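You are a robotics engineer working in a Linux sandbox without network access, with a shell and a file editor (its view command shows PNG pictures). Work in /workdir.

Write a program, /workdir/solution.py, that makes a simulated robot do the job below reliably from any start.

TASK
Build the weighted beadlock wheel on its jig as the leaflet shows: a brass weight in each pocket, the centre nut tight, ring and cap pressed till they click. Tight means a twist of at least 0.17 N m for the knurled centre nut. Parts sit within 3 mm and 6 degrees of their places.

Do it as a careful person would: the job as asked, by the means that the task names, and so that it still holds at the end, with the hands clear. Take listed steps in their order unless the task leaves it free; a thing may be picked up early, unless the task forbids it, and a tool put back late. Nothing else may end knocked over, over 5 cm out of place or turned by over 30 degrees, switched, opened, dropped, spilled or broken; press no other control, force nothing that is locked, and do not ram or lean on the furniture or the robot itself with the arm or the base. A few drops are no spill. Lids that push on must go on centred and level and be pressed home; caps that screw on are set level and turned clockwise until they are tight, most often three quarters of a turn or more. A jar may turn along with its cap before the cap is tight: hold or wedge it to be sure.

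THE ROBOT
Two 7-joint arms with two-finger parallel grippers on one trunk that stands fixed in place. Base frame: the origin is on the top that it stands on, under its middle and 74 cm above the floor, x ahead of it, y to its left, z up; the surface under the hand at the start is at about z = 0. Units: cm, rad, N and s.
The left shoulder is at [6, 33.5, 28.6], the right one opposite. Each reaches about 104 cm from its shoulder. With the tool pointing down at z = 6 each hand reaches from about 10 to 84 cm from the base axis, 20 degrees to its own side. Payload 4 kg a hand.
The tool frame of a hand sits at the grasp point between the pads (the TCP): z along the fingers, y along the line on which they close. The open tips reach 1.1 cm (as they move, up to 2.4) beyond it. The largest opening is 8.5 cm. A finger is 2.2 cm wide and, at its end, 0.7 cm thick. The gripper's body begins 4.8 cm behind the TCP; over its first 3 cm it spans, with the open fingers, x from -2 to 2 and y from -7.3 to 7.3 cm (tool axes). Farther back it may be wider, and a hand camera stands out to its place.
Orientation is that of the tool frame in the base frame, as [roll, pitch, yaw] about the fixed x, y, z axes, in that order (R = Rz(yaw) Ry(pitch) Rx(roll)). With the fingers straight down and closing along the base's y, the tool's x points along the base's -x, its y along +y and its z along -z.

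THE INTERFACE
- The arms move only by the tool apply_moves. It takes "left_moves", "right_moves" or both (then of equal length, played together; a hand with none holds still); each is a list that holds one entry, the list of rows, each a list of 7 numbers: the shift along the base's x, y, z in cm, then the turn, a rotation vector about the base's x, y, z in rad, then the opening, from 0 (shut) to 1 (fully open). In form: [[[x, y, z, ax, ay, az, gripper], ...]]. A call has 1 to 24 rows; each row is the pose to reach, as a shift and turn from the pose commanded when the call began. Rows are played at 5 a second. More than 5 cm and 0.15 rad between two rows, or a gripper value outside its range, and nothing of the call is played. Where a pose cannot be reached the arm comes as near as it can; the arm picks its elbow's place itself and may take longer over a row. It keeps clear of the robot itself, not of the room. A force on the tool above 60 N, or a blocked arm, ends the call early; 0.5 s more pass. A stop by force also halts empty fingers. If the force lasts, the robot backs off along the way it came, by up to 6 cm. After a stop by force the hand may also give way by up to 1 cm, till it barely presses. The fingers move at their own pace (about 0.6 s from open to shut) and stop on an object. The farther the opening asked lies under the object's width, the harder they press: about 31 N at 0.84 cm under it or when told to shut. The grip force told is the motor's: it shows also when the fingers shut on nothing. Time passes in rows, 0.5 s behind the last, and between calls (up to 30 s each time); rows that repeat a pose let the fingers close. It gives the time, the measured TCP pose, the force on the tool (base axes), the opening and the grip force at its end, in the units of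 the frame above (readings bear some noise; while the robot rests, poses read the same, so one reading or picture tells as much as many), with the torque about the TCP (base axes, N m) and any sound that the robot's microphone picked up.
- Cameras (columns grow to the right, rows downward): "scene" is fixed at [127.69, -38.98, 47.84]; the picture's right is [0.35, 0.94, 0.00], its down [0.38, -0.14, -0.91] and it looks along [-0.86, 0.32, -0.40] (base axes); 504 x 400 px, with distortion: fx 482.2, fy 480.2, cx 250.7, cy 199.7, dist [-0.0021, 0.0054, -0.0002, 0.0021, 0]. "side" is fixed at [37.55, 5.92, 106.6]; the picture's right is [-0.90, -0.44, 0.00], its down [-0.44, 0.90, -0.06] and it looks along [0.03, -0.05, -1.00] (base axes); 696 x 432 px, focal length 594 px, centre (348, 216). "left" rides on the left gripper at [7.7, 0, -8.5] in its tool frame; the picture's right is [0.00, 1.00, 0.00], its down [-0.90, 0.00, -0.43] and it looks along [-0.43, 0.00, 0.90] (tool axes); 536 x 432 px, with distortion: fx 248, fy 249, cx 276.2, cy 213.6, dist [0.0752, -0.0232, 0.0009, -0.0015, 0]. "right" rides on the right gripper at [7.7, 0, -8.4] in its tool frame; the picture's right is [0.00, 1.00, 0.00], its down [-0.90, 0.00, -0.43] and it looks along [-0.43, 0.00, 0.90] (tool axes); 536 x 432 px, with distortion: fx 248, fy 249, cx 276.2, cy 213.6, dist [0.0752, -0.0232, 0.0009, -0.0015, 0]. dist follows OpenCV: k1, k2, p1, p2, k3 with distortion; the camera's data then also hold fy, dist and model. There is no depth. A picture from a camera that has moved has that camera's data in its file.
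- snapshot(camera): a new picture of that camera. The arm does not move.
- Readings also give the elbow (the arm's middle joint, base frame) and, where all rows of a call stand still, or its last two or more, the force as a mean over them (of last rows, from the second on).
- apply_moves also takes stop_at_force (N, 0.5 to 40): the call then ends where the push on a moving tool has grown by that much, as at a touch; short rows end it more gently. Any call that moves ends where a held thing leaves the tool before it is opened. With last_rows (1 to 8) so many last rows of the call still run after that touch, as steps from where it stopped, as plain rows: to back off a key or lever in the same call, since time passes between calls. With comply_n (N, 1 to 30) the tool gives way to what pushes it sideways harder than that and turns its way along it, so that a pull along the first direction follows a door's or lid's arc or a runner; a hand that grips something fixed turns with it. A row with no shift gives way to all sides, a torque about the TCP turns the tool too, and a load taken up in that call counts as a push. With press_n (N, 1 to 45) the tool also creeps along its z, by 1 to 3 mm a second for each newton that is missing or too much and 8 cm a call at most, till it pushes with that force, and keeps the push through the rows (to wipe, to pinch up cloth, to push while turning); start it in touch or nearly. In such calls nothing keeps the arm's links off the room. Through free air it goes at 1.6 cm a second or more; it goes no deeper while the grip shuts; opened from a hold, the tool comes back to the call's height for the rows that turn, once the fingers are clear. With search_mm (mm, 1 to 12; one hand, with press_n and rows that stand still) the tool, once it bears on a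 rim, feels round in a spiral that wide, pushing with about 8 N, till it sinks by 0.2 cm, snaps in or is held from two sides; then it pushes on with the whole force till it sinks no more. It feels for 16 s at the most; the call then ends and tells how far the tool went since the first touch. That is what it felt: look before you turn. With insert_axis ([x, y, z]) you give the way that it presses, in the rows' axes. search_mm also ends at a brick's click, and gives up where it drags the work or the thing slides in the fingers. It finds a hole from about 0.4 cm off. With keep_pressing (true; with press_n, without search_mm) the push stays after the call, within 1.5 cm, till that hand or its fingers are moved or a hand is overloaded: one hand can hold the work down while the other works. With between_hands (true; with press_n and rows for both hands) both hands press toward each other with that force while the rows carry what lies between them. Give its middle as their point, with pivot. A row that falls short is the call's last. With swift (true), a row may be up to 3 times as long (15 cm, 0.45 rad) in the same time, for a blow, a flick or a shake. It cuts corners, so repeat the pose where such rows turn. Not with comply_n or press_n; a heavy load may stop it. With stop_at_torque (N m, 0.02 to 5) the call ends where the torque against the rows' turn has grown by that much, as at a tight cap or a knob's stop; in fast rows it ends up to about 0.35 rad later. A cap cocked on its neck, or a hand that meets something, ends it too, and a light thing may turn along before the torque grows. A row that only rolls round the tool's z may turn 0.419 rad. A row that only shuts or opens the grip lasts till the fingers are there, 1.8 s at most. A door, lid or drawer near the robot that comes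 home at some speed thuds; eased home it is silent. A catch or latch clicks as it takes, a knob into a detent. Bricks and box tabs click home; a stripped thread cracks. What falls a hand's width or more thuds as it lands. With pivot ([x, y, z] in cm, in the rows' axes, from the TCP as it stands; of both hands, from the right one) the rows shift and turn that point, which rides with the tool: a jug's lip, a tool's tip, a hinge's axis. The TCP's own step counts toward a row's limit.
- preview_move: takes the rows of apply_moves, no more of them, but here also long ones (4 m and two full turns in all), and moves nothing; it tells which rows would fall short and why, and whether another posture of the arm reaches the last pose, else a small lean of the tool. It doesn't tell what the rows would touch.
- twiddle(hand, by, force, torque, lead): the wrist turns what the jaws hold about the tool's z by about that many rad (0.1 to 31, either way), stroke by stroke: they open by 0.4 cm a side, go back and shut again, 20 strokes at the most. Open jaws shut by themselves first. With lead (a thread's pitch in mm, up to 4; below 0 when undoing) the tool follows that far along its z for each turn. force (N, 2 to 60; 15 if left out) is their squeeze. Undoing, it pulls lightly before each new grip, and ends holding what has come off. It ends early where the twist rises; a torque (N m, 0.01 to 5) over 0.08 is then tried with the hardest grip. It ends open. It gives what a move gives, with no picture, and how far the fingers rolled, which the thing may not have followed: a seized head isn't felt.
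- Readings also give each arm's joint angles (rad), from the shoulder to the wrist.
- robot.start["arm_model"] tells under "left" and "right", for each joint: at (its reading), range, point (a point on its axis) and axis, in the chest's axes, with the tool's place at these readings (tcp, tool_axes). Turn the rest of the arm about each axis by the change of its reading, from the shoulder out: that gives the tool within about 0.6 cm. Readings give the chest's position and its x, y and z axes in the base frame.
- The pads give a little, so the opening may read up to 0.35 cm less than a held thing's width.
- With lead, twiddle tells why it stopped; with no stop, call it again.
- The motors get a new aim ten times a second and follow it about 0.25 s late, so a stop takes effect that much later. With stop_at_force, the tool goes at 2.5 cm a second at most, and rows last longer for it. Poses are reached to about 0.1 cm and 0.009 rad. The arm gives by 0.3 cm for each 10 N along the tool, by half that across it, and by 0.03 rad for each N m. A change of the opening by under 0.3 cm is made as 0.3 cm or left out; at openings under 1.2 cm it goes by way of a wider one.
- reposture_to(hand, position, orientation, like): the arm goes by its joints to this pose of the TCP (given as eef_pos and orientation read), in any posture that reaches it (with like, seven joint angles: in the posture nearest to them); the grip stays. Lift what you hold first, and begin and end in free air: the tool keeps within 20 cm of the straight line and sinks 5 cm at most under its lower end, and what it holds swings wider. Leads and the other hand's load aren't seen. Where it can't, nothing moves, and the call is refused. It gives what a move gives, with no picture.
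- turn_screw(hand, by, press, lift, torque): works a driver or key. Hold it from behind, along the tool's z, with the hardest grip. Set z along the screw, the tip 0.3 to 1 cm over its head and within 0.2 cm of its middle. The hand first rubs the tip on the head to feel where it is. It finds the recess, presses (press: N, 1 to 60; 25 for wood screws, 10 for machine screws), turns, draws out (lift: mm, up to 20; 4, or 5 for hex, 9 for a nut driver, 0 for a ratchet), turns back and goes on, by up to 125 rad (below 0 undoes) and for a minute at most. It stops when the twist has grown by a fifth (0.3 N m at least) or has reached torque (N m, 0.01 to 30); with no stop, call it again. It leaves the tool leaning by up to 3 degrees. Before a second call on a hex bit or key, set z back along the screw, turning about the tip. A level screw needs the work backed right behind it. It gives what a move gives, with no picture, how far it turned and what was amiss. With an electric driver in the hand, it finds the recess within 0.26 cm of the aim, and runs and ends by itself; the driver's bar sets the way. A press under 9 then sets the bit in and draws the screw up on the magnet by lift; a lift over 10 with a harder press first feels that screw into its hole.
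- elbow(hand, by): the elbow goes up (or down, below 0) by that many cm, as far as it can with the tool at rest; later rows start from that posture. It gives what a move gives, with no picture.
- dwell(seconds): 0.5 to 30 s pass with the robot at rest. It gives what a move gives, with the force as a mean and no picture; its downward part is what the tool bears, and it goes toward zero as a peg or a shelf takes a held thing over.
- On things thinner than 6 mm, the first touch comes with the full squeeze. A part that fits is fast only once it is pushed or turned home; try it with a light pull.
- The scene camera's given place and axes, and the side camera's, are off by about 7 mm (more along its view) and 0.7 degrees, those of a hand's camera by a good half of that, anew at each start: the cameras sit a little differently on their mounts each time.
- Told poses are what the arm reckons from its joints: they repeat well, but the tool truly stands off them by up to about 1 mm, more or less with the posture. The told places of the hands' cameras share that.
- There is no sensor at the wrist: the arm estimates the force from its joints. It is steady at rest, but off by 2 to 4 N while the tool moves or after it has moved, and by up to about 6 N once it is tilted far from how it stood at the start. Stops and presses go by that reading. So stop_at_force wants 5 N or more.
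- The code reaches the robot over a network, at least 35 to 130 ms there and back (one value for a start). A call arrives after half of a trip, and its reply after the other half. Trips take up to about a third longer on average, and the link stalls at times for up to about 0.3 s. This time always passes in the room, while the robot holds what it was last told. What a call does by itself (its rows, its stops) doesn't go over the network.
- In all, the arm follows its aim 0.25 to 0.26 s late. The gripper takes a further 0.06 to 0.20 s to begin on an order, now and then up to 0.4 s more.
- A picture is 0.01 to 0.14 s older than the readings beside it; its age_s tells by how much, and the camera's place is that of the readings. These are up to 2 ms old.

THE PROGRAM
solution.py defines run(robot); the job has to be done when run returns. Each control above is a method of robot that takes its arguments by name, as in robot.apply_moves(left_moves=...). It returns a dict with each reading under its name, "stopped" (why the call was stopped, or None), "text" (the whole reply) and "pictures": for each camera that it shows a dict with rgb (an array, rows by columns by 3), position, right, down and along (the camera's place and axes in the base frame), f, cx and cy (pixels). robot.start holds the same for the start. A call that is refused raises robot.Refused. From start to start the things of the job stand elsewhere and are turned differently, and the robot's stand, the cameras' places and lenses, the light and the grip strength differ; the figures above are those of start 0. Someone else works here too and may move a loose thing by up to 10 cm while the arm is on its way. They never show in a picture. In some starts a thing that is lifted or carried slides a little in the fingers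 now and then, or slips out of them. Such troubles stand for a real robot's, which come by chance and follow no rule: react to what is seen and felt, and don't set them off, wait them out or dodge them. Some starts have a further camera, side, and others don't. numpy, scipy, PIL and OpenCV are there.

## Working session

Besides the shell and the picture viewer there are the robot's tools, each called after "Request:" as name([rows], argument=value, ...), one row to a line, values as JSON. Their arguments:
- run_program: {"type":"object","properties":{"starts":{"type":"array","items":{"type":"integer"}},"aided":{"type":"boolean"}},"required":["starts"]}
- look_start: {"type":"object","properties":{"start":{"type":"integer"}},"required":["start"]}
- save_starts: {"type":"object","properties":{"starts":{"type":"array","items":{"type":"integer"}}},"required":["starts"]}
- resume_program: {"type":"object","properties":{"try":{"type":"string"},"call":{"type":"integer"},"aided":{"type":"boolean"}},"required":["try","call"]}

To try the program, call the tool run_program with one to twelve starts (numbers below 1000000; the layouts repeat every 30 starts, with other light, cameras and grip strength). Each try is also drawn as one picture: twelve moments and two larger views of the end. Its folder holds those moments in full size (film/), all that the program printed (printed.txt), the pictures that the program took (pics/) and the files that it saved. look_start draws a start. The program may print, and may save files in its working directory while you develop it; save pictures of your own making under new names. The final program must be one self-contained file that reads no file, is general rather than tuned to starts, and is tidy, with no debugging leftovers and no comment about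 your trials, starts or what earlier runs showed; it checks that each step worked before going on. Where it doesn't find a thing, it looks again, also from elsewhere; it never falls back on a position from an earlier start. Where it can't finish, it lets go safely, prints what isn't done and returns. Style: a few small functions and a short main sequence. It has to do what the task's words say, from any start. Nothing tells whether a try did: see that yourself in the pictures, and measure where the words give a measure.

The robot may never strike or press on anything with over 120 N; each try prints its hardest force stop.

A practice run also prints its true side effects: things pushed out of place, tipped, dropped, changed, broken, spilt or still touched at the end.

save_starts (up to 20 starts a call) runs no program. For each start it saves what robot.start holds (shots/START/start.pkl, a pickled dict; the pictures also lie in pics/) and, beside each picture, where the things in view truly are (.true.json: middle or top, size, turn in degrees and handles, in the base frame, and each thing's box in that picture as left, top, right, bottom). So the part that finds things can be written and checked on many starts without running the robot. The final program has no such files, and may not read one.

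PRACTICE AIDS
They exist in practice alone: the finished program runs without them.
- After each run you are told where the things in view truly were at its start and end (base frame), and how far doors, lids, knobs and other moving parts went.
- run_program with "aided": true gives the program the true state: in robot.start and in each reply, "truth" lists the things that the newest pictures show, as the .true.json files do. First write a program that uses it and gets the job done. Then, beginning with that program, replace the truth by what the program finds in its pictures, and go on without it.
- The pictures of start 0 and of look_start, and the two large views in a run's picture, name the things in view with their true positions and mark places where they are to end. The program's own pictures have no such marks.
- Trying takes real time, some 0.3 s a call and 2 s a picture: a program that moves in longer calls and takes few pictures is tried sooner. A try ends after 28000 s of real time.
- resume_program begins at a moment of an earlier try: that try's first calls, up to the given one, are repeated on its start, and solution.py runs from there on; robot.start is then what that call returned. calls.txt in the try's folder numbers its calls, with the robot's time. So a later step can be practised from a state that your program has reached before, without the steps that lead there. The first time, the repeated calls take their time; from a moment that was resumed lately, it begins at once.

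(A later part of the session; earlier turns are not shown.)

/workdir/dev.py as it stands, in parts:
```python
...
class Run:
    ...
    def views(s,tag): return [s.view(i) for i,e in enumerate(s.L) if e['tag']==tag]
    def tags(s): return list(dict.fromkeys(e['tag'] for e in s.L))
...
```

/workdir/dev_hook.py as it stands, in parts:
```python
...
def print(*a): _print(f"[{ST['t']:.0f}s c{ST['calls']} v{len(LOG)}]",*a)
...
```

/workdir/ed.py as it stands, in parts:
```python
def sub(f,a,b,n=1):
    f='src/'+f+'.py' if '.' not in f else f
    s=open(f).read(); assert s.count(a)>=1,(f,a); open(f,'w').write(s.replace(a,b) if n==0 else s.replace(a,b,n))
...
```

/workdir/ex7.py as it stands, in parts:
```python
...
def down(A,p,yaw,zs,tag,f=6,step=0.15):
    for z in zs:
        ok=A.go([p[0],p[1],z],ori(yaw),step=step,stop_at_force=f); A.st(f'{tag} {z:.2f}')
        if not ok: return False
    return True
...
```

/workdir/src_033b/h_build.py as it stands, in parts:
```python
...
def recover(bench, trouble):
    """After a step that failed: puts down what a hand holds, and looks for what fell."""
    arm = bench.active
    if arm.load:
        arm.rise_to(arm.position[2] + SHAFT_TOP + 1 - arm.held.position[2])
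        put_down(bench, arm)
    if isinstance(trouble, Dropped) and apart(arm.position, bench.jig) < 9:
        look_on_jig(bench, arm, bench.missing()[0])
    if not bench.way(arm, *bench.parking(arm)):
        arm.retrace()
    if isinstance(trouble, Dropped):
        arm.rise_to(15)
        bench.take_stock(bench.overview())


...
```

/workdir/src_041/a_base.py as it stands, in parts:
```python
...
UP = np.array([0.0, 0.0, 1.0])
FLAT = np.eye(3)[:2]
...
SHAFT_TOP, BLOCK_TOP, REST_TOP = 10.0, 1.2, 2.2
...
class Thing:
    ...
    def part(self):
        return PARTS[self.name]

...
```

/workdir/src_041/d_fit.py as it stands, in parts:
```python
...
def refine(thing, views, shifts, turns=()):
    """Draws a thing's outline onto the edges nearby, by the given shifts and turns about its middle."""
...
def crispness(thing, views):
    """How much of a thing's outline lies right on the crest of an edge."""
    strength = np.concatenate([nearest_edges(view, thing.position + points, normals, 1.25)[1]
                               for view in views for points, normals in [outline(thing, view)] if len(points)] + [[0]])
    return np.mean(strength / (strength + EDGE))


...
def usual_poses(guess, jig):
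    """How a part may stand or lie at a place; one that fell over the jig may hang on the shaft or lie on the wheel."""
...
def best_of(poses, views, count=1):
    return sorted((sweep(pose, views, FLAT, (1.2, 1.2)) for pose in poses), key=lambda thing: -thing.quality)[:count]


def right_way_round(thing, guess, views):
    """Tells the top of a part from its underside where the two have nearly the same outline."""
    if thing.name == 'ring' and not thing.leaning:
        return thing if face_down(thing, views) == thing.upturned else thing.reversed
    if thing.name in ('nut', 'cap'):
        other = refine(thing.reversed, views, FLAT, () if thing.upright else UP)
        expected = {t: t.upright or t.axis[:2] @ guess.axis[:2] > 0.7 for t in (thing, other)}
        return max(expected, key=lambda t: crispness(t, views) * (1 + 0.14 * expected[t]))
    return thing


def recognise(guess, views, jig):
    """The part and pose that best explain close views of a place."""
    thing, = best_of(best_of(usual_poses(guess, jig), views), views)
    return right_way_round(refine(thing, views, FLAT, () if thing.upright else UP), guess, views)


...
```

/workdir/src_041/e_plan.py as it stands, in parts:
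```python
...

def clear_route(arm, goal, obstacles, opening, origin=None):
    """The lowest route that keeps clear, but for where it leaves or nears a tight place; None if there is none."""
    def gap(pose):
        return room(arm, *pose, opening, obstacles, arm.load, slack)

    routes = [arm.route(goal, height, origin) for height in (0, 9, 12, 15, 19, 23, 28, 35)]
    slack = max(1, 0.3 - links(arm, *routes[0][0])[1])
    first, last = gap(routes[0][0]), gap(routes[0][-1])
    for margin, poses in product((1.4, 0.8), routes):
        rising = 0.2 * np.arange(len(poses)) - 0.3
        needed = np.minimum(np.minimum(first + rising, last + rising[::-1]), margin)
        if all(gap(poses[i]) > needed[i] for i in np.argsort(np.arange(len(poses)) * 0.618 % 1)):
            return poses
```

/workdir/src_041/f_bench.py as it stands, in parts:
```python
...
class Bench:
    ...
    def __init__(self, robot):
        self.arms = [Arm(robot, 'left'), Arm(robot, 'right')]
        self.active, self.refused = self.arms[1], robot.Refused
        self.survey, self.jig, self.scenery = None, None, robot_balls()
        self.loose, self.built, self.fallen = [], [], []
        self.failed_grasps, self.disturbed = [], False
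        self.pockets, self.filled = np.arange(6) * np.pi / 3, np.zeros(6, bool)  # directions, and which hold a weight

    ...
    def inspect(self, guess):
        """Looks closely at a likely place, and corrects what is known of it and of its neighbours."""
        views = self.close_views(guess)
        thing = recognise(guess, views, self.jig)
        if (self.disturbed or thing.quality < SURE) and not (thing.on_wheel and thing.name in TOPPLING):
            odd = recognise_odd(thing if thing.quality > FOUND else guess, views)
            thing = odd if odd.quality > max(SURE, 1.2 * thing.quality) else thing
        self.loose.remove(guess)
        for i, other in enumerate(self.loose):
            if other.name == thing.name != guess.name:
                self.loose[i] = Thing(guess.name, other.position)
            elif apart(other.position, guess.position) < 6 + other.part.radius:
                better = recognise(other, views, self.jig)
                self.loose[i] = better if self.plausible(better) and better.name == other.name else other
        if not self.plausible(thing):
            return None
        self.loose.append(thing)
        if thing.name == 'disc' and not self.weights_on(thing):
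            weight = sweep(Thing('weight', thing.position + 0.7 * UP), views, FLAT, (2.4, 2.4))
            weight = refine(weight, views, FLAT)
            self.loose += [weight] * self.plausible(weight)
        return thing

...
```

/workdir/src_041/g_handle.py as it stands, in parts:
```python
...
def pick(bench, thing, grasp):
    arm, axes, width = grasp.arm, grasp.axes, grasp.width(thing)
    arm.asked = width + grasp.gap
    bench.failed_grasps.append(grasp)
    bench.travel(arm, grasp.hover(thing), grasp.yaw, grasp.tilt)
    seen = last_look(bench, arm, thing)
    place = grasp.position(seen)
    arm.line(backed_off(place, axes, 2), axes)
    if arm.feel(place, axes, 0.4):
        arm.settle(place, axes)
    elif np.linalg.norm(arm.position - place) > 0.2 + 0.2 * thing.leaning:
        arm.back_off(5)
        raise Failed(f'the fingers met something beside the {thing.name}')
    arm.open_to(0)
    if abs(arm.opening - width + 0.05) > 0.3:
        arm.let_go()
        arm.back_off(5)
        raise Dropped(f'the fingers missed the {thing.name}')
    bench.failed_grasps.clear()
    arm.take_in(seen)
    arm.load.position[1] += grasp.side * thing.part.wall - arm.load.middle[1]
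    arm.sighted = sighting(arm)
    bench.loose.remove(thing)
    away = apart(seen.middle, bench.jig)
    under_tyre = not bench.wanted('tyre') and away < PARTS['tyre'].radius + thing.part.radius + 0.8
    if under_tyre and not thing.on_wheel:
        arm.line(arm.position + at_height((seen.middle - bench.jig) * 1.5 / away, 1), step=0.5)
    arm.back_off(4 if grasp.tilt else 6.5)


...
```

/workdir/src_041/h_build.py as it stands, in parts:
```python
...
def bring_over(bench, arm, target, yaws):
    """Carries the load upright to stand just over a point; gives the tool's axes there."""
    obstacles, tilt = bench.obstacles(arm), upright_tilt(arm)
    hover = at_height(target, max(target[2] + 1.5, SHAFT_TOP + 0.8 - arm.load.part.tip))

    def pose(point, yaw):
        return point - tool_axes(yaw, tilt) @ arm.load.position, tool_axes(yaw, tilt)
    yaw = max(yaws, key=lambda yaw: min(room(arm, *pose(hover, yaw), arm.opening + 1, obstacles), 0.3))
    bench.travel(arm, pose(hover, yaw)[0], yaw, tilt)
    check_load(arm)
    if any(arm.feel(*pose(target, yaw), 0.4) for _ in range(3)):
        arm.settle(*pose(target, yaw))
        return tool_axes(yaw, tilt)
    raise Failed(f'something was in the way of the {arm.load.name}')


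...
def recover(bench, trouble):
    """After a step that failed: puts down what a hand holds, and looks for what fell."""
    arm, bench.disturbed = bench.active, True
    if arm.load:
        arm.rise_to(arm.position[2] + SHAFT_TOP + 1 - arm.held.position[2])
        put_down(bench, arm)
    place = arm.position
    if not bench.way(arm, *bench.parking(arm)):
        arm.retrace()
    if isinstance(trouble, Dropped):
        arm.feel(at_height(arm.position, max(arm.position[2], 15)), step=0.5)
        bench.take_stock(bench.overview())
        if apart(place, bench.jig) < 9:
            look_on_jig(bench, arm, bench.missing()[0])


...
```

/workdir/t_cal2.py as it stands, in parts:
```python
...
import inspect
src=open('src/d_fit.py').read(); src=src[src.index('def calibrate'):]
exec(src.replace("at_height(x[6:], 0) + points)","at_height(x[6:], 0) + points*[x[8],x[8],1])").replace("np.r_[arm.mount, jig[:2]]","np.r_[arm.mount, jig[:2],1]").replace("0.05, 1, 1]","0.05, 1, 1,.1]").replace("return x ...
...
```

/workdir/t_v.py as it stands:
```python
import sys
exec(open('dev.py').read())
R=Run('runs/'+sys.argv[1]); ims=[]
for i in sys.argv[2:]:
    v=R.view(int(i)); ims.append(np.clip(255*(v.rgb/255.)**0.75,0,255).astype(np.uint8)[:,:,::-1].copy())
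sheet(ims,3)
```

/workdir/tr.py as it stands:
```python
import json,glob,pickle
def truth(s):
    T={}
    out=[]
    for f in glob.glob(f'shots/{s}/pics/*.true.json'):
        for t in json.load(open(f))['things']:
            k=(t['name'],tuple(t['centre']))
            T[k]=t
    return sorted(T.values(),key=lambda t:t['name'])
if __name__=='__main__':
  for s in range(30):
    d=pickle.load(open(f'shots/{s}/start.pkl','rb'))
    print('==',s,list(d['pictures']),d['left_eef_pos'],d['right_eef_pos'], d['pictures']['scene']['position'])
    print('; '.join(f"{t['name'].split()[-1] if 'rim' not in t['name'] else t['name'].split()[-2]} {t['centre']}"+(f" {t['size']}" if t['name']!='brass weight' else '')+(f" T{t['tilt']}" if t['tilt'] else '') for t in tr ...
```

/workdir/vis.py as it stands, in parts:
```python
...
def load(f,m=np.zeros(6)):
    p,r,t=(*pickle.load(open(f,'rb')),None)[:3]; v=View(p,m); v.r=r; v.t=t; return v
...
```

View /workdir/pics/a.png

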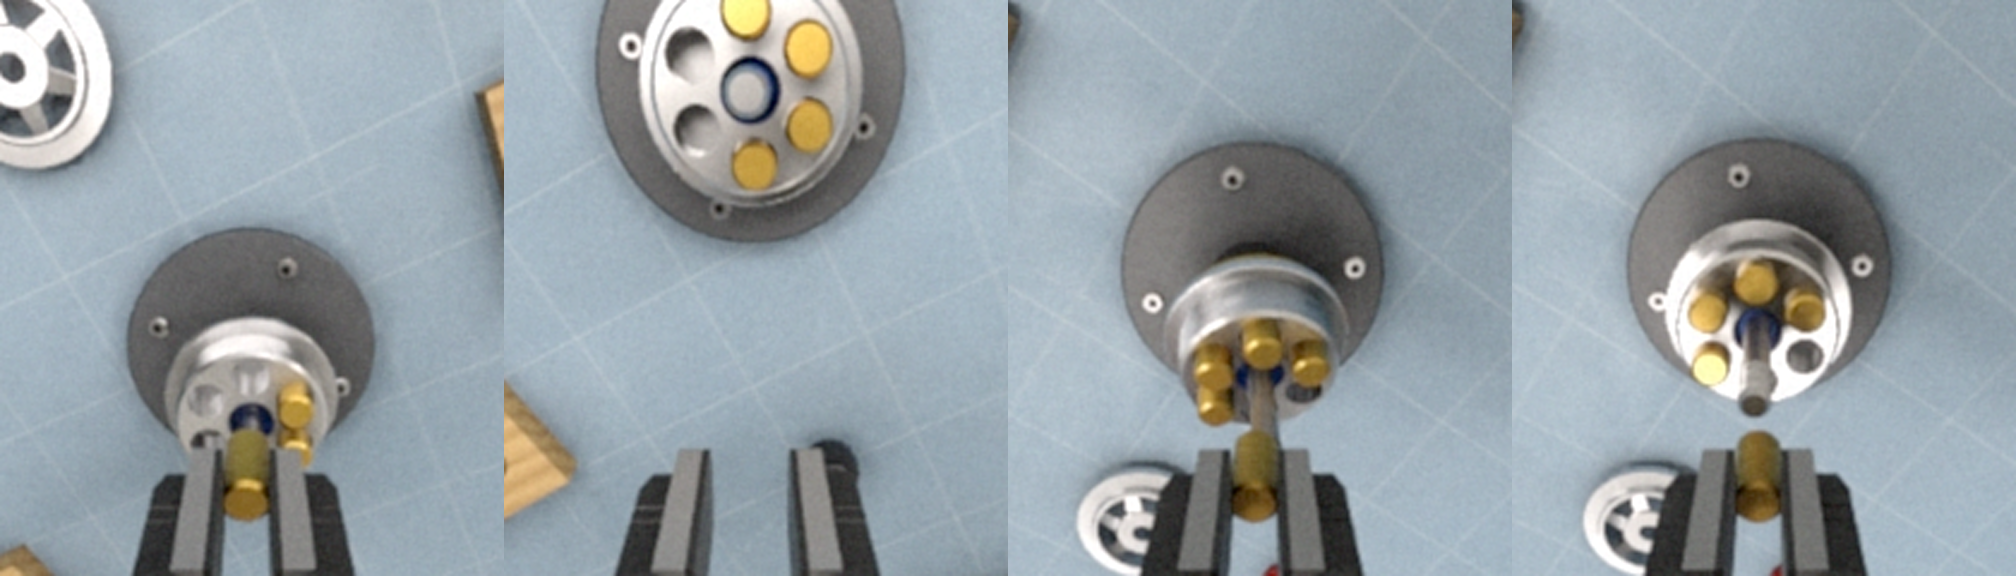

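```bash
cd /workdir && cat t_r.py; cat sim.py | head -60; tail -n1 runs/041_start30[0-4]/log.txt; grep -n "cap" runs/041_start308/log.txt | cut -c1-200 | tail -12
```

```text
exec(open('dev.py').read())
def test(d,pat,odd=True,lim=99):
    R=Run('runs/'+d); jig=R.A['left'].jig
    for tag in [t for t in R.tags() if t.startswith('close '+pat)][:lim]:
        w=tag.split(); name=' '.join(w[1:-4]); p=np.array([float(x) for x in w[-3:]]); V=R.views(tag)[:2]
        g=Thing(name,p); t0=time.time(); u=recognise(g,V,jig); o=recognise_odd(u if u.quality>FOUND else g,V) if odd else u
        f=lambda t:f"{t.name} {t.middle} ax{t.axis} q{t.quality:.2f} c{crispness(t,V):.2f}"
        print(d,w[-4],f(u),'|',f(o),round(time.time()-t0))
if __name__=='__main__':
    for a in sys.argv[1:]: test(*a.split(':'))
"""kinematic dry run of the planning on saved maps + true layouts"""
exec(open("dev.py").read())
import json,os,traceback
G=globals()
class Refused(Exception): pass
class Fake:
    Refused=Refused
    def __init__(s,L):
        d=pickle.load(open(f'shots/{L}/start.pkl','rb')); s.start={k:v for k,v in d.items() if k.startswith(('left_','right_'))}; s.start.update(text='',stopped=None); s.r=dict(s.start); s.t=0; s.width=0; s.worst=0
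    def apply_moves(s,**k):
        h='left' if 'left_moves' in k else 'right'; rows=np.array(k[h+'_moves'][0]); r=s.r=dict(s.r); a=[x for x in B.arms if x.hand==h][0]
        d=np.diff(np.vstack([np.zeros(7),rows]),axis=0); Rs=Rotation.from_rotvec(np.vstack([np.zeros(3),rows[:,3:6]]))
        assert np.linalg.norm(d[:,:3],axis=1).max()<5 and (Rs[1:]*Rs[:-1].inv()).magnitude().max()<0.15,'row too long'
        p=np.array(r[h+'_eef_pos'])+rows[-1,:3]; Rr=Rs[-1]*Rotation.from_euler('xyz',r[h+'_orientation']); ax=Rr.as_matrix()
        p[2]-=.3*('press_n' in k); r[h+'_eef_pos']=list(p); r[h+'_orientation']=list(Rr.as_euler('xyz')); r[h+'_opening']=rows[-1,6]*8.5 if rows[-1,6] else s.width
        q=list(r[h+'_joint angles']); q[6]=-a.side*wrap(np.arctan2(ax[0,1],-ax[1,1])-a.outward(p-31*ax[:,2])); r[h+'_joint angles']=q
        r['text']='snap' if 'press_n' in k else ''; s.t+=len(rows)*.2+.6
        r['stopped']='F' if 'stop_at_force' in k and np.allclose(rows[-1,:3],[0,0,-1.2]) else None
        return r
    def reposture_to(s,hand,position,orientation,like): s.r=dict(s.r,**{hand+'_eef_pos':position,hand+'_orientation':orientation,hand+'_joint angles':like}); return s.r
    def twiddle(s,**k): s.r=dict(s.r,text='rose to the torque'); return s.r
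class FS:
    def __init__(s,views=None,heights=None): s.__dict__.update(MAP)
    shows_mat=Survey.shows_mat
Survey=FS
Arm.look=lambda s:types.SimpleNamespace(correct=lambda m:None,arm=s)
def stock(b,views):
    b.survey=FS()
    if b.jig is None: b.jig=JIG; b.built=[Thing('jig',JIG)]
    b.scenery=np.vstack([robot_balls(),scenery_balls(b.survey,b.jig)])
    if not b.loose and len(b.built)==1: b.loose=[Thing(n,c-UP*min(c[2],PARTS[n].height/2),quality=.5) if c[2]!=.5 else lying(Thing(n,c-1.1*UP),np.radians(t['yaw']+90)) for n,c,t in T if n in PARTS]
Bench.take_stock=stock
calibrate=lambda arm,views,jig:(np.zeros(6),JIG,0.1 if len(views)>=6 else print('few cal views',len(views)) or 0.1)
def recognise(g,v,j): return Thing(g.name,g.position,g.axis,.5)
def sweep(t,*a): return Thing(t.name,t.position,t.axis,t.quality)
def refine(t,*a): return t
def sighting(a): return 1-abs(SLIDES)
def read_pockets(b,a):
    look_down(b,a); b.pockets=PH+np.arange(6)*np.pi/3
_pick=pick
def pick(b,t,g):
    R.width=g.width(t); 
    if g.tilt or g.offset or g.gap<1 or not t.upright or not b.serves_jig(g.arm): NOTE.append(f"{t.name}{t.position[:2].round()}{g.arm.hand[0]} t{g.tilt} o{g.offset} g{g.gap}"+' lying'*(not t.upright))
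    _pick(b,t,g)
_put=put_down
def put_down(b,a,shun=()): _put(b,a,shun); NOTE.append(f'put {b.loose[-1].name}{b.loose[-1].position[:2].round()}')
_lower=lower
def lower(arm,target,axes,**a):
    g=room(arm,target-axes@arm.load.position,axes,arm.opening+1,np.vstack([B.scenery,B.obstacles(arm)[len(B.scenery):len(B.scenery)+24]]))
    if g<1: NOTE.append(f'!tight {arm.load.name} {g:.1f}')
    return _lower(arm,target,axes,**a)
_init=Bench.__init__
def _i(s,r): _init(s,r); G['B']=s
Bench.__init__=_i
import json
def jig_of(L):
    f=f'maps/{L}.jig'
    return np.array(json.load(open(f)))
for L in map(int,sys.argv[1:]) if sys.argv[1:] else sorted(int(f[5:-4]) for f in glob.glob('maps/*.npz')):
    MAP=dict(np.load(f'maps/{L}.npz')); T=[(NM[t['name']],np.array(t['centre']),t) for t in truth(L)]; JIG=jig_of(L); R=Fake(L); NOTE=[]; PH=np.random.rand(); t0=time.time()
==> runs/041_start300/log.txt <==
[1063s c558 v133] wall 1982 cpu 65 MB 338

==> runs/041_start301/log.txt <==
[975s c506 v118] wall 1844 cpu 31 MB 344

==> runs/041_start302/log.txt <==
[1114s c586 v132] wall 1963 cpu 36 MB 345

==> runs/041_start303/log.txt <==
[1193s c575 v127] wall 2094 cpu 80 MB 346

==> runs/041_start304/log.txt <==
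[1183s c575 v138] wall 2064 cpu 42 MB 364
1:[87s c41 v16] stock tyre[42. 30.]0.84 hub[ 52. -24.]0.82 disc[ 10. -20.]0.79 ring[ 40. -16.]0.62 cap[ 47. -14.]0.68 plate[17. 42.]0.63 inner rim[26.  2.]0.61 outer rim[35. 46.]0.55 nut[ 26. -12.]0.6
4:[148s c78 v32] stock tyre[42. 30.]0.87 hub[ 51. -24.]0.91 disc[ 10. -20.]0.86 ring[ 40. -16.]0.82 cap[ 48. -14.]0.87 plate[18. 41.]0.84 inner rim[26.  2.]0.84 outer rim[35. 46.]0.68 nut[ 26. -12.]0.
133:[1027s c527 v123] == cap
134:[1035s c531 v125]   inspect cap[ 47.5 -13.5] -> cap[ 47.42 -13.75   1.2 ] ax[ 0.  0. -1.] q0.49 
135:[1064s c544 v126] Trying again, as the fingers missed the cap.
136:[1147s c582 v142] stock cap[ 46. -14.]0.88
137:[1147s c582 v142] == cap
138:[1164s c587 v144]   inspect cap[ 46.5 -13.5] -> cap[ 46.49 -13.78   0.  ] q0.53 
140:[1178s c597 v146]   picked left rel0.0 tilt0 off0 gap1.1 o2.28 load cap[-0.03 -0.    2.73] ax[ 0.  0. -1.] q0.00
```

```bash
cd /workdir && cat > t_e.py <<'E'
exec(open('dev.py').read())
for s in range(300,312):
    R=Run(f'runs/041_start{s}'); jig=R.A['left'].jig
    for tag in [t for t in R.tags() if t.startswith(('close cap','close nut'))]:
        w=tag.split(); name=w[1]; p=np.array([float(x) for x in w[-3:]]); V=R.views(tag)[:2]
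        g=Thing(name,p); t,=best_of(best_of(usual_poses(g,jig),V),V); t=refine(t,V,FLAT,() if t.upright else UP); o=refine(t.reversed,V,FLAT,() if t.upright else UP)
        print(s,name,w[2],t.axis.round(1),f'q {t.quality:.2f} {o.quality:.2f} crisp {crispness(t,V):.2f} {crispness(o,V):.2f}')
E
python t_e.py; python t_v.py 041_start308 123 124 125
```

```text
300 nut 119 [0. 0. 1.] q 0.48 0.45 crisp 0.39 0.28
300 cap 124 [0. 0. 1.] q 0.56 0.55 crisp 0.49 0.47
300 cap 128 [0. 0. 1.] q 0.59 0.54 crisp 0.56 0.37
301 nut 104 [0. 0. 1.] q 0.54 0.40 crisp 0.49 0.29
301 cap 109 [0. 0. 1.] q 0.45 0.37 crisp 0.33 0.26
301 cap 113 [0. 0. 1.] q 0.54 0.48 crisp 0.44 0.24
302 nut 114 [0. 0. 1.] q 0.34 0.35 crisp 0.28 0.27
302 nut 118 [0. 0. 1.] q 0.49 0.39 crisp 0.39 0.28
302 cap 123 [0. 0. 1.] q 0.52 0.48 crisp 0.44 0.23
302 cap 127 [0. 0. 1.] q 0.55 0.52 crisp 0.51 0.32
303 nut 117 [0. 0. 1.] q 0.51 0.44 crisp 0.44 0.40
303 cap 122 [0. 0. 1.] q 0.58 0.49 crisp 0.41 0.22
304 nut 128 [0. 0. 1.] q 0.47 0.40 crisp 0.44 0.38
304 cap 133 [0. 0. 1.] q 0.56 0.52 crisp 0.47 0.39
305 nut 115 [0. 0. 1.] q 0.44 0.46 crisp 0.38 0.32
305 nut 120 [0. 0. 1.] q 0.46 0.50 crisp 0.40 0.35
305 nut 125 [0. 0. 1.] q 0.46 0.50 crisp 0.39 0.33
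305 cap 130 [0. 0. 1.] q 0.56 0.47 crisp 0.42 0.42
306 nut 118 [0. 0. 1.] q 0.47 0.48 crisp 0.41 0.35
306 nut 138 [0. 0. 1.] q 0.48 0.47 crisp 0.41 0.34
306 cap 143 [0. 0. 1.] q 0.56 0.48 crisp 0.53 0.37
307 nut 124 [0. 0. 1.] q 0.54 0.28 crisp 0.40 0.21
307 nut 128 [0. 0. 1.] q 0.42 0.45 crisp 0.34 0.32
307 cap 133 [0. 0. 1.] q 0.53 0.51 crisp 0.46 0.30
308 nut 118 [0. 0. 1.] q 0.49 0.50 crisp 0.46 0.34
308 cap 123 [0. 0. 1.] q 0.45 0.49 crisp 0.36 0.52
308 cap 142 [0. 0. 1.] q 0.53 0.55 crisp 0.46 0.40
309 nut 119 [0. 0. 1.] q 0.48 0.45 crisp 0.42 0.33
309 cap 124 [0. 0. 1.] q 0.41 0.40 crisp 0.45 0.30
309 cap 128 [0. 0. 1.] q 0.51 0.49 crisp 0.47 0.37
310 nut 110 [0. 0. 1.] q 0.49 0.39 crisp 0.38 0.22
310 cap 115 [0. 0. 1.] q 0.50 0.44 crisp 0.41 0.31
311 nut 118 [0. 0. 1.] q 0.47 0.24 crisp 0.28 0.17
311 cap 123 [0. 0. 1.] q 0.60 0.50 crisp 0.45 0.33
```

View /workdir/pics/a.png

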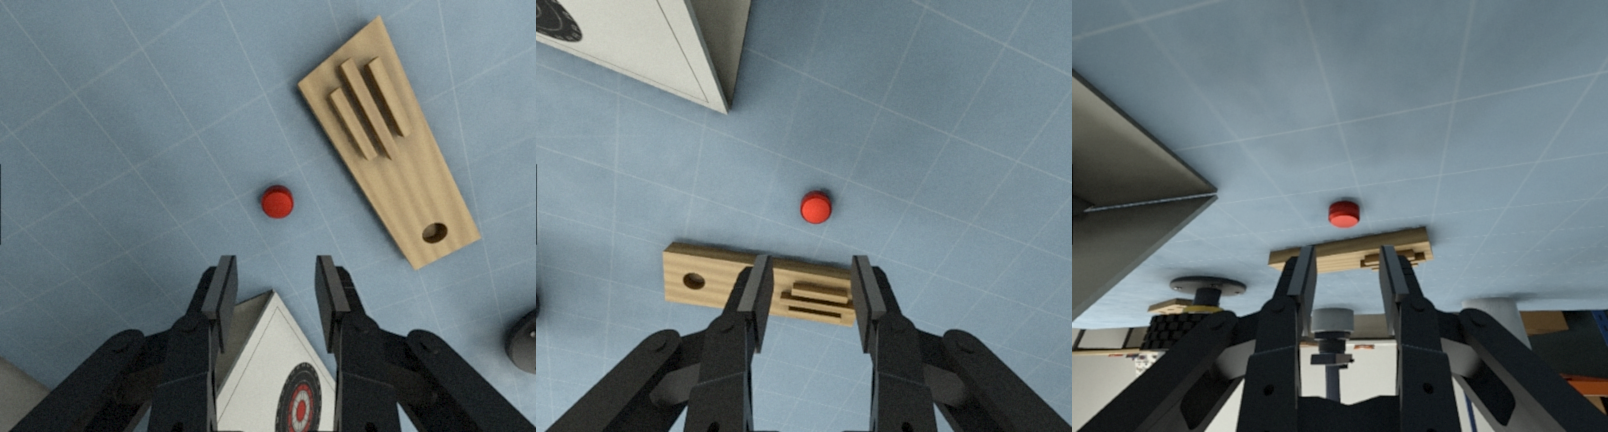

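```bash
cd /workdir && grep -n "disturbed\|recognise(" src/*.py dev*.py sim.py mk_ex.py ex_fault.py t_state.py | cut -c1-170; cat > t_e.py <<'E'
from ed import *
sub('src/d_fit.py','def right_way_round(thing, guess, views):','def right_way_round(thing, guess, views, favour=0.14):')
sub('src/d_fit.py','(1 + 0.14 * expected[t])','(1 + favour * expected[t])')
sub('src/d_fit.py','''def recognise(guess, views, jig):
    """The part and pose that best explain close views of a place."""
    thing, = best_of(best_of(usual_poses(guess, jig), views), views)
    return right_way_round(refine(thing, views, FLAT, () if thing.upright else UP), guess, views)
''','''def recognise(guess, views, jig, mishaps=()):
    """The part and pose that best explain close views of a place; one that had no mishap is hardly upside down."""
    thing, = best_of(best_of(usual_poses(guess, jig), views), views)
    thing = refine(thing, views, FLAT, () if thing.upright else UP)
    return right_way_round(thing, guess, views, 0.14 if thing.name in mishaps else 0.6)
''')
sub('src/f_bench.py','self.failed_grasps, self.disturbed = [], False','self.failed_grasps, self.in_hand, self.mishaps = [], None, set()  # the last two by the names of parts')
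sub('src/f_bench.py','recognise(guess, views, self.jig)','recognise(guess, views, self.jig, self.mishaps)')
sub('src/f_bench.py','recognise(other, views, self.jig)','recognise(other, views, self.jig, self.mishaps)')
sub('src/f_bench.py','if (self.disturbed or','if (self.mishaps or')
sub('src/g_handle.py','''    arm.asked = width + grasp.gap
''','''    arm.asked, bench.in_hand = width + grasp.gap, thing.name
''')
sub('src/h_build.py','''    arm, bench.disturbed = bench.active, True
''','''    arm = bench.active
    bench.mishaps.add(bench.in_hand)
''')
sub('src/h_build.py','max(target[2] + 1.5, SHAFT_TOP + 0.8 - arm.load.part.tip)','max(target[2] + 1.5, SHAFT_TOP + 1.2)')
sub('src/e_plan.py','''def clear_route(''','''def in_thirds(poses):
    """The poses with two more between each pair."""
    return poses[:1] + [(place + t * (next_place - place), axes + t * (next_axes - axes))
                        for (place, axes), (next_place, next_axes) in zip(poses, poses[1:]) for t in (1 / 3, 2 / 3, 1)]


def clear_route(''')
sub('src/e_plan.py','''        rising = 0.2 * np.arange(len(poses)) - 0.3
''','''        passed = in_thirds(poses)
        rising = 0.2 * np.arange(len(passed)) / 3 - 0.3
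''')
sub('src/e_plan.py','''all(gap(poses[i]) > needed[i] for i in np.argsort(np.arange(len(poses)) * 0.618 % 1))''','''all(gap(passed[i]) > needed[i] for i in np.argsort(np.arange(len(passed)) * 0.618 % 1))''')
E
python t_e.py; sed -i 's/^def recognise(g,v,j): /def recognise(g,v,j,m=()): /' sim.py; awk 'length>120' src/*.py; sed -n 60,80p sim.py; cat dev.py | head -20
```

```text
src/d_fit.py:182:def recognise(guess, views, jig):
src/f_bench.py:13:        self.failed_grasps, self.disturbed = [], False
src/f_bench.py:168:        thing = recognise(guess, views, self.jig)
src/f_bench.py:169:        if (self.disturbed or thing.quality < SURE) and not (thing.on_wheel and thing.name in TOPPLING):
src/f_bench.py:177:                better = recognise(other, views, self.jig)
src/h_build.py:208:    arm, bench.disturbed = bench.active, True
sim.py:34:def recognise(g,v,j): return Thing(g.name,g.position,g.axis,.5)
    MAP=dict(np.load(f'maps/{L}.npz')); T=[(NM[t['name']],np.array(t['centre']),t) for t in truth(L)]; JIG=jig_of(L); R=Fake(L); NOTE=[]; PH=np.random.rand(); t0=time.time()
    print('==',L,JIG[:2],end=' ')
    try: run(R)
    except Exception: print(traceback.format_exc()[-400:]); break
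    print('  ',' | '.join(NOTE),f'| {R.t:.0f}s cpu {time.time()-t0:.0f}')
import pickle,glob,sys,time,types,numpy as np,cv2
from tr import truth
np.set_printoptions(precision=2,suppress=True,linewidth=200)
for f in sorted(glob.glob('src/*.py')): exec(compile(open(f).read(),f,'exec'))
NM={'hex hub':'hub','brass disc':'disc','inner rim':'inner rim','trail tyre':'tyre','retaining plate':'plate','spoked outer rim':'outer rim','brass weight':'weight','beadlock ring':'ring','knurled centre nut':'nut','hub cap':'cap','leaflet':'leaflet','weight block':'block','ring rest':'rest'}
def put(arm,pos,axes,opening):
    h=arm.hand; arm.reading={h+'_eef_pos':list(pos),h+'_orientation':list(Rotation.from_matrix(axes).as_euler('xyz')),h+'_opening':opening,h+'_joint angles':[0]*7,'text':''}
    arm.reading[h+'_joint angles'][6]=-arm.side*wrap(arm.yaw-arm.outward(pos-31*axes[:,2]))
def fake_bench():
    return Bench(types.SimpleNamespace(Refused=KeyError,start={'left_opening':4,'right_opening':4}))
class Run:
    def __init__(s,d):
        s.D=pickle.load(open(d+'/views.pkl','rb')); s.B=fake_bench(); s.A={a.hand:a for a in s.B.arms}; s.L=s.D['views']
        for h,a in s.A.items(): a.mount=s.D['mount'][h]; a.jig=s.D['jig'][h]
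        s.T=[(NM[t['name']],np.array(t['centre']),t) for t in truth(int(d.split('start')[-1])%30)]
    def view(s,i):
        e=s.L[i]; a=s.A[e['hand']]; put(a,*e['pose']); v=View(dict(e['pic'],rgb=cv2.imdecode(e['jpg'],1)),a); v.truth=e['truth']; v.tag=e['tag']; v.index=i; return v
    def views(s,tag): return [s.view(i) for i,e in enumerate(s.L) if e['tag']==tag]
    def tags(s): return list(dict.fromkeys(e['tag'] for e in s.L))
def draw(view,things,zoom=4,half=45,centre=None,raw=False):
```

```bash
cd /workdir && nproc; ls maps | grep -c npz; (for g in "0 1 2 3 4 5 6 7" "8 9 10 11 12 13 14" "15 16 17 18 19 20 21 22" "23 24 25 26 27 28 29"; do L=""; for l in $g; do [ -f maps/$l.npz ] && L="$L $l"; done; OMP_NUM_THREADS=1 python sim.py $L > /tmp/sim_${g%% *}.txt 2>&1 & done; wait); cat /tmp/sim_0.txt /tmp/sim_8.txt /tmp/sim_15.txt /tmp/sim_23.txt | cut -c1-260
```

```text
2
29
== 0 [45.03 -4.49] The wheel is built.
   put weight[ 46. -14.] | weight[ 9. -0.]r t0.2 o0 g1.1 | put weight[18. -2.] | cap[85.  6.]l t-0.5 o0 g1.1 | put cap[60.  0.] | 689s cpu 46
== 1 [ 30.53 -15.02] The wheel is built.
   cap[ 19. -42.]r t0.35 o0 g1.1 | put cap[ 28. -26.] | 675s cpu 33
== 2 [25.45  5.08] The wheel is built.
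   inner rim[14. 24.]r t0.2 o0 g1.1 | put inner rim[34. 24.] | weight[28. 41.]l t0.2 o0 g1.1 | put weight[32. 26.] | nut[30.  1.]r t0.62 o0 g1.1 | put nut[36.  2.] | cap[ 26. -32.]r t0.2 o0 g1.1 | put cap[ 26. -12.] | 772s cpu 42
== 3 [20.59  0.  ] The wheel is built.
   weight[23.  1.]r t0 o-0.55 g1.1 | put weight[ 16. -10.] | plate[ 4. 24.]r t0.35 o0 g1.1 | put plate[30. 18.] | 808s cpu 56
== 4 [30.46  0.01] The wheel is built.
   weight[18. 34.]l t0.5 o0 g1.1 | put weight[22. 28.] | 721s cpu 37
== 5 [30.46 -4.99] The wheel is built.
   weight[30. -7.]r t0 o0.55 g1.1 | put weight[22.  0.] | 658s cpu 44
== 6 [ 25.4  -10.11] The wheel is built.
   put weight[ 34. -16.] | put weight[ 38. -20.] | disc[ 22. -47.]r t0.2 o0 g1.1 | put disc[ 22. -22.] | 742s cpu 36
== 7 [20.42 -4.99] The wheel is built.
   disc[ 21. -42.]r t0.35 o0 g1.1 | put disc[ 22. -20.] | weight[21. 35.]l t0.35 o0 g1.1 | put weight[22. 26.] | weight[24. 32.]l t0.35 o0 g1.1 | put weight[26.  4.] | weight[7. 2.]r t0.5 o0 g1.1 | put weight[26.  4.] | outer rim[  8. -20.]l t-0.2 o0 g1.1 | pu
== 8 [30.39 10.03] The wheel is built.
   disc[ 10. -20.]l t-0.2 o0 g1.1 | put disc[18. -8.] | weight[25. 44.]l t0.2 o0 g1.1 | put weight[28. 28.] | plate[18. 41.]l t0.5 o0 g1.1 | put plate[18. 12.] | 791s cpu 45
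== 9 [30.46 -0.08] The wheel is built.
   hub[ 18. -30.]l t0.2 o0 g1.1 | put hub[ 22. -22.] | put weight[36.  8.] | cap[27. -5.]l t0.5 o0 g1.1 | put cap[ 26. -10.] | 771s cpu 42
== 10 [44.96 -4.57] The wheel is built.
   put weight[50.  4.] | 641s cpu 33
== 11 [30.52  0.06] The wheel is built.
   weight[32.  7.]l t0 o0 g1.1 lying | put weight[36.  8.] | weight[36.  8.]r t0.62 o0 g1.1 lying | put weight[40.  8.] | 742s cpu 35
== 12 [30.56  0.06] The wheel is built.
   weight[32.  2.]r t0 o-0.55 g1.1 | put weight[44.  2.] | outer rim[ 21. -32.]r t0.35 o0 g1.1 | put outer rim[ 24. -24.] | 685s cpu 38
== 13 [30.44 -9.95] The wheel is built.
   weight[52.  3.]l t0 o-0.55 g1.1 | put weight[46.  0.] | nut[ 20. -33.]l t-0.2 o0 g1.1 | put nut[ 24. -24.] | cap[ 22. -48.]r t0.2 o0 g1.1 | put cap[ 26. -28.] | 742s cpu 42
== 14 [30.52 -9.96] The wheel is built.
   plate[12. -4.]r t0.2 o0 g1.1 | put plate[16. -4.] | nut[ 22. -43.]r t0.35 o0 g1.1 | put nut[ 28. -22.] | 756s cpu 44
== 15 [30.58 -9.93] The wheel is built.
   put weight[ 38. -16.] | 720s cpu 42
== 16 [25.59  4.89] The wheel is built.
   put weight[16. 12.] | hub[  4. -24.]l t0.35 o0 g1.1 | put hub[16. -8.] | weight[15. 39.]l t0.5 o0 g1.1 | put weight[24. 30.] | nut[ 17. -31.]r t0.5 o0 g1.1 | put nut[ 22. -12.] | 772s cpu 44
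== 17 [44.99 -4.53] The wheel is built.
   put weight[56. -2.] | put weight[ 46. -14.] | outer rim[75. 10.]l t-0.2 o0 g1.1 | put outer rim[56.  0.] | 683s cpu 38
== 18 [ 30.54 -10.17] The wheel is built.
   disc[11.  2.]r t0.2 o0 g1.1 | put disc[20.  4.] | 640s cpu 31
== 19 [30.6  -0.11] The wheel is built.
   weight[20. 34.]r t-0.2 o0 g1.1 | put weight[22. 26.] | 724s cpu 38
== 20 [30.55  0.03] The wheel is built.
   weight[29. -2.]r t0 o0.55 g1.1 | put weight[38.  6.] | inner rim[18. 39.]l t0.5 o0 g1.1 | put inner rim[18. 20.] | weight[51. 23.]l t0.2 o0 g1.1 | put weight[42. 14.] | 752s cpu 42
== 21 [25.57 -4.97] The wheel is built.
   put weight[36.  0.] | nut[ 16. -37.]r t0.5 o0 g1.1 | put nut[ 18. -24.] | 731s cpu 46
== 22 [30.44 -0.  ] The wheel is built.
   hub[ 18. -34.]r t0.5 o0 g1.1 | put hub[ 24. -22.] | put weight[20. -2.] | 714s cpu 25
== 23 [ 30.58 -20.01] The wheel is built.
   cap[ 28. -45.]r t0.2 o0 g1.1 | put cap[ 32. -48.] | 679s cpu 43
== 24 [ 20.43 -15.04] The wheel is built.
   hub[ 34. -45.]r t0 o0 g1.1 | put hub[ 38. -24.] | disc[ 15. -23.]l t-0.2 o0 g1.1 | put disc[ 32. -12.] | weight[ 7. 18.]r t0 o0 g1.1 | put weight[28.  2.] | weight[17. 16.]r t0 o0 g1.1 | put weight[ 30. -10.] | weight[ 6. -4.]l t0.35 o0 g1.1 | put weight[ 3
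== 25 [25.62 -5.05] The wheel is built.
   hub[ 24. -31.]r t0.35 o0 g1.1 | put hub[ 26. -26.] | put weight[ 30. -14.] | weight[23. 32.]l t0.35 o0 g1.1 | put weight[24. 22.] | plate[16. 29.]l t0.5 o0 g1.1 | put plate[20. 22.] | outer rim[  8. -44.]r t0.5 o0 g1.1 | put outer rim[ 20. -18.] | nut[31. -
== 26 [30.51 -0.23] The wheel is built.
    | 638s cpu 31
== 27 [30.54 -0.03] The wheel is built.
   weight[21. 34.]l t0.35 o0 g1.1 | put weight[24. 30.] | nut[  6. -21.]r t0.5 o0 g1.1 | put nut[ 18. -10.] | 750s cpu 44
== 28 [ 25.44 -10.06] The wheel is built.
   put weight[16. -8.] | nut[ 20. -34.]l t-0.2 o0 g1.1 | put nut[ 22. -26.] | cap[27. -4.]r t0.5 o0 g1.1 | put cap[32. -2.] | 761s cpu 38
```

```bash
cd /workdir && cat src/*.py dev_hook.py > solution.py && python -c "import ast;ast.parse(open('solution.py').read())"
```

```text
(no output)
```

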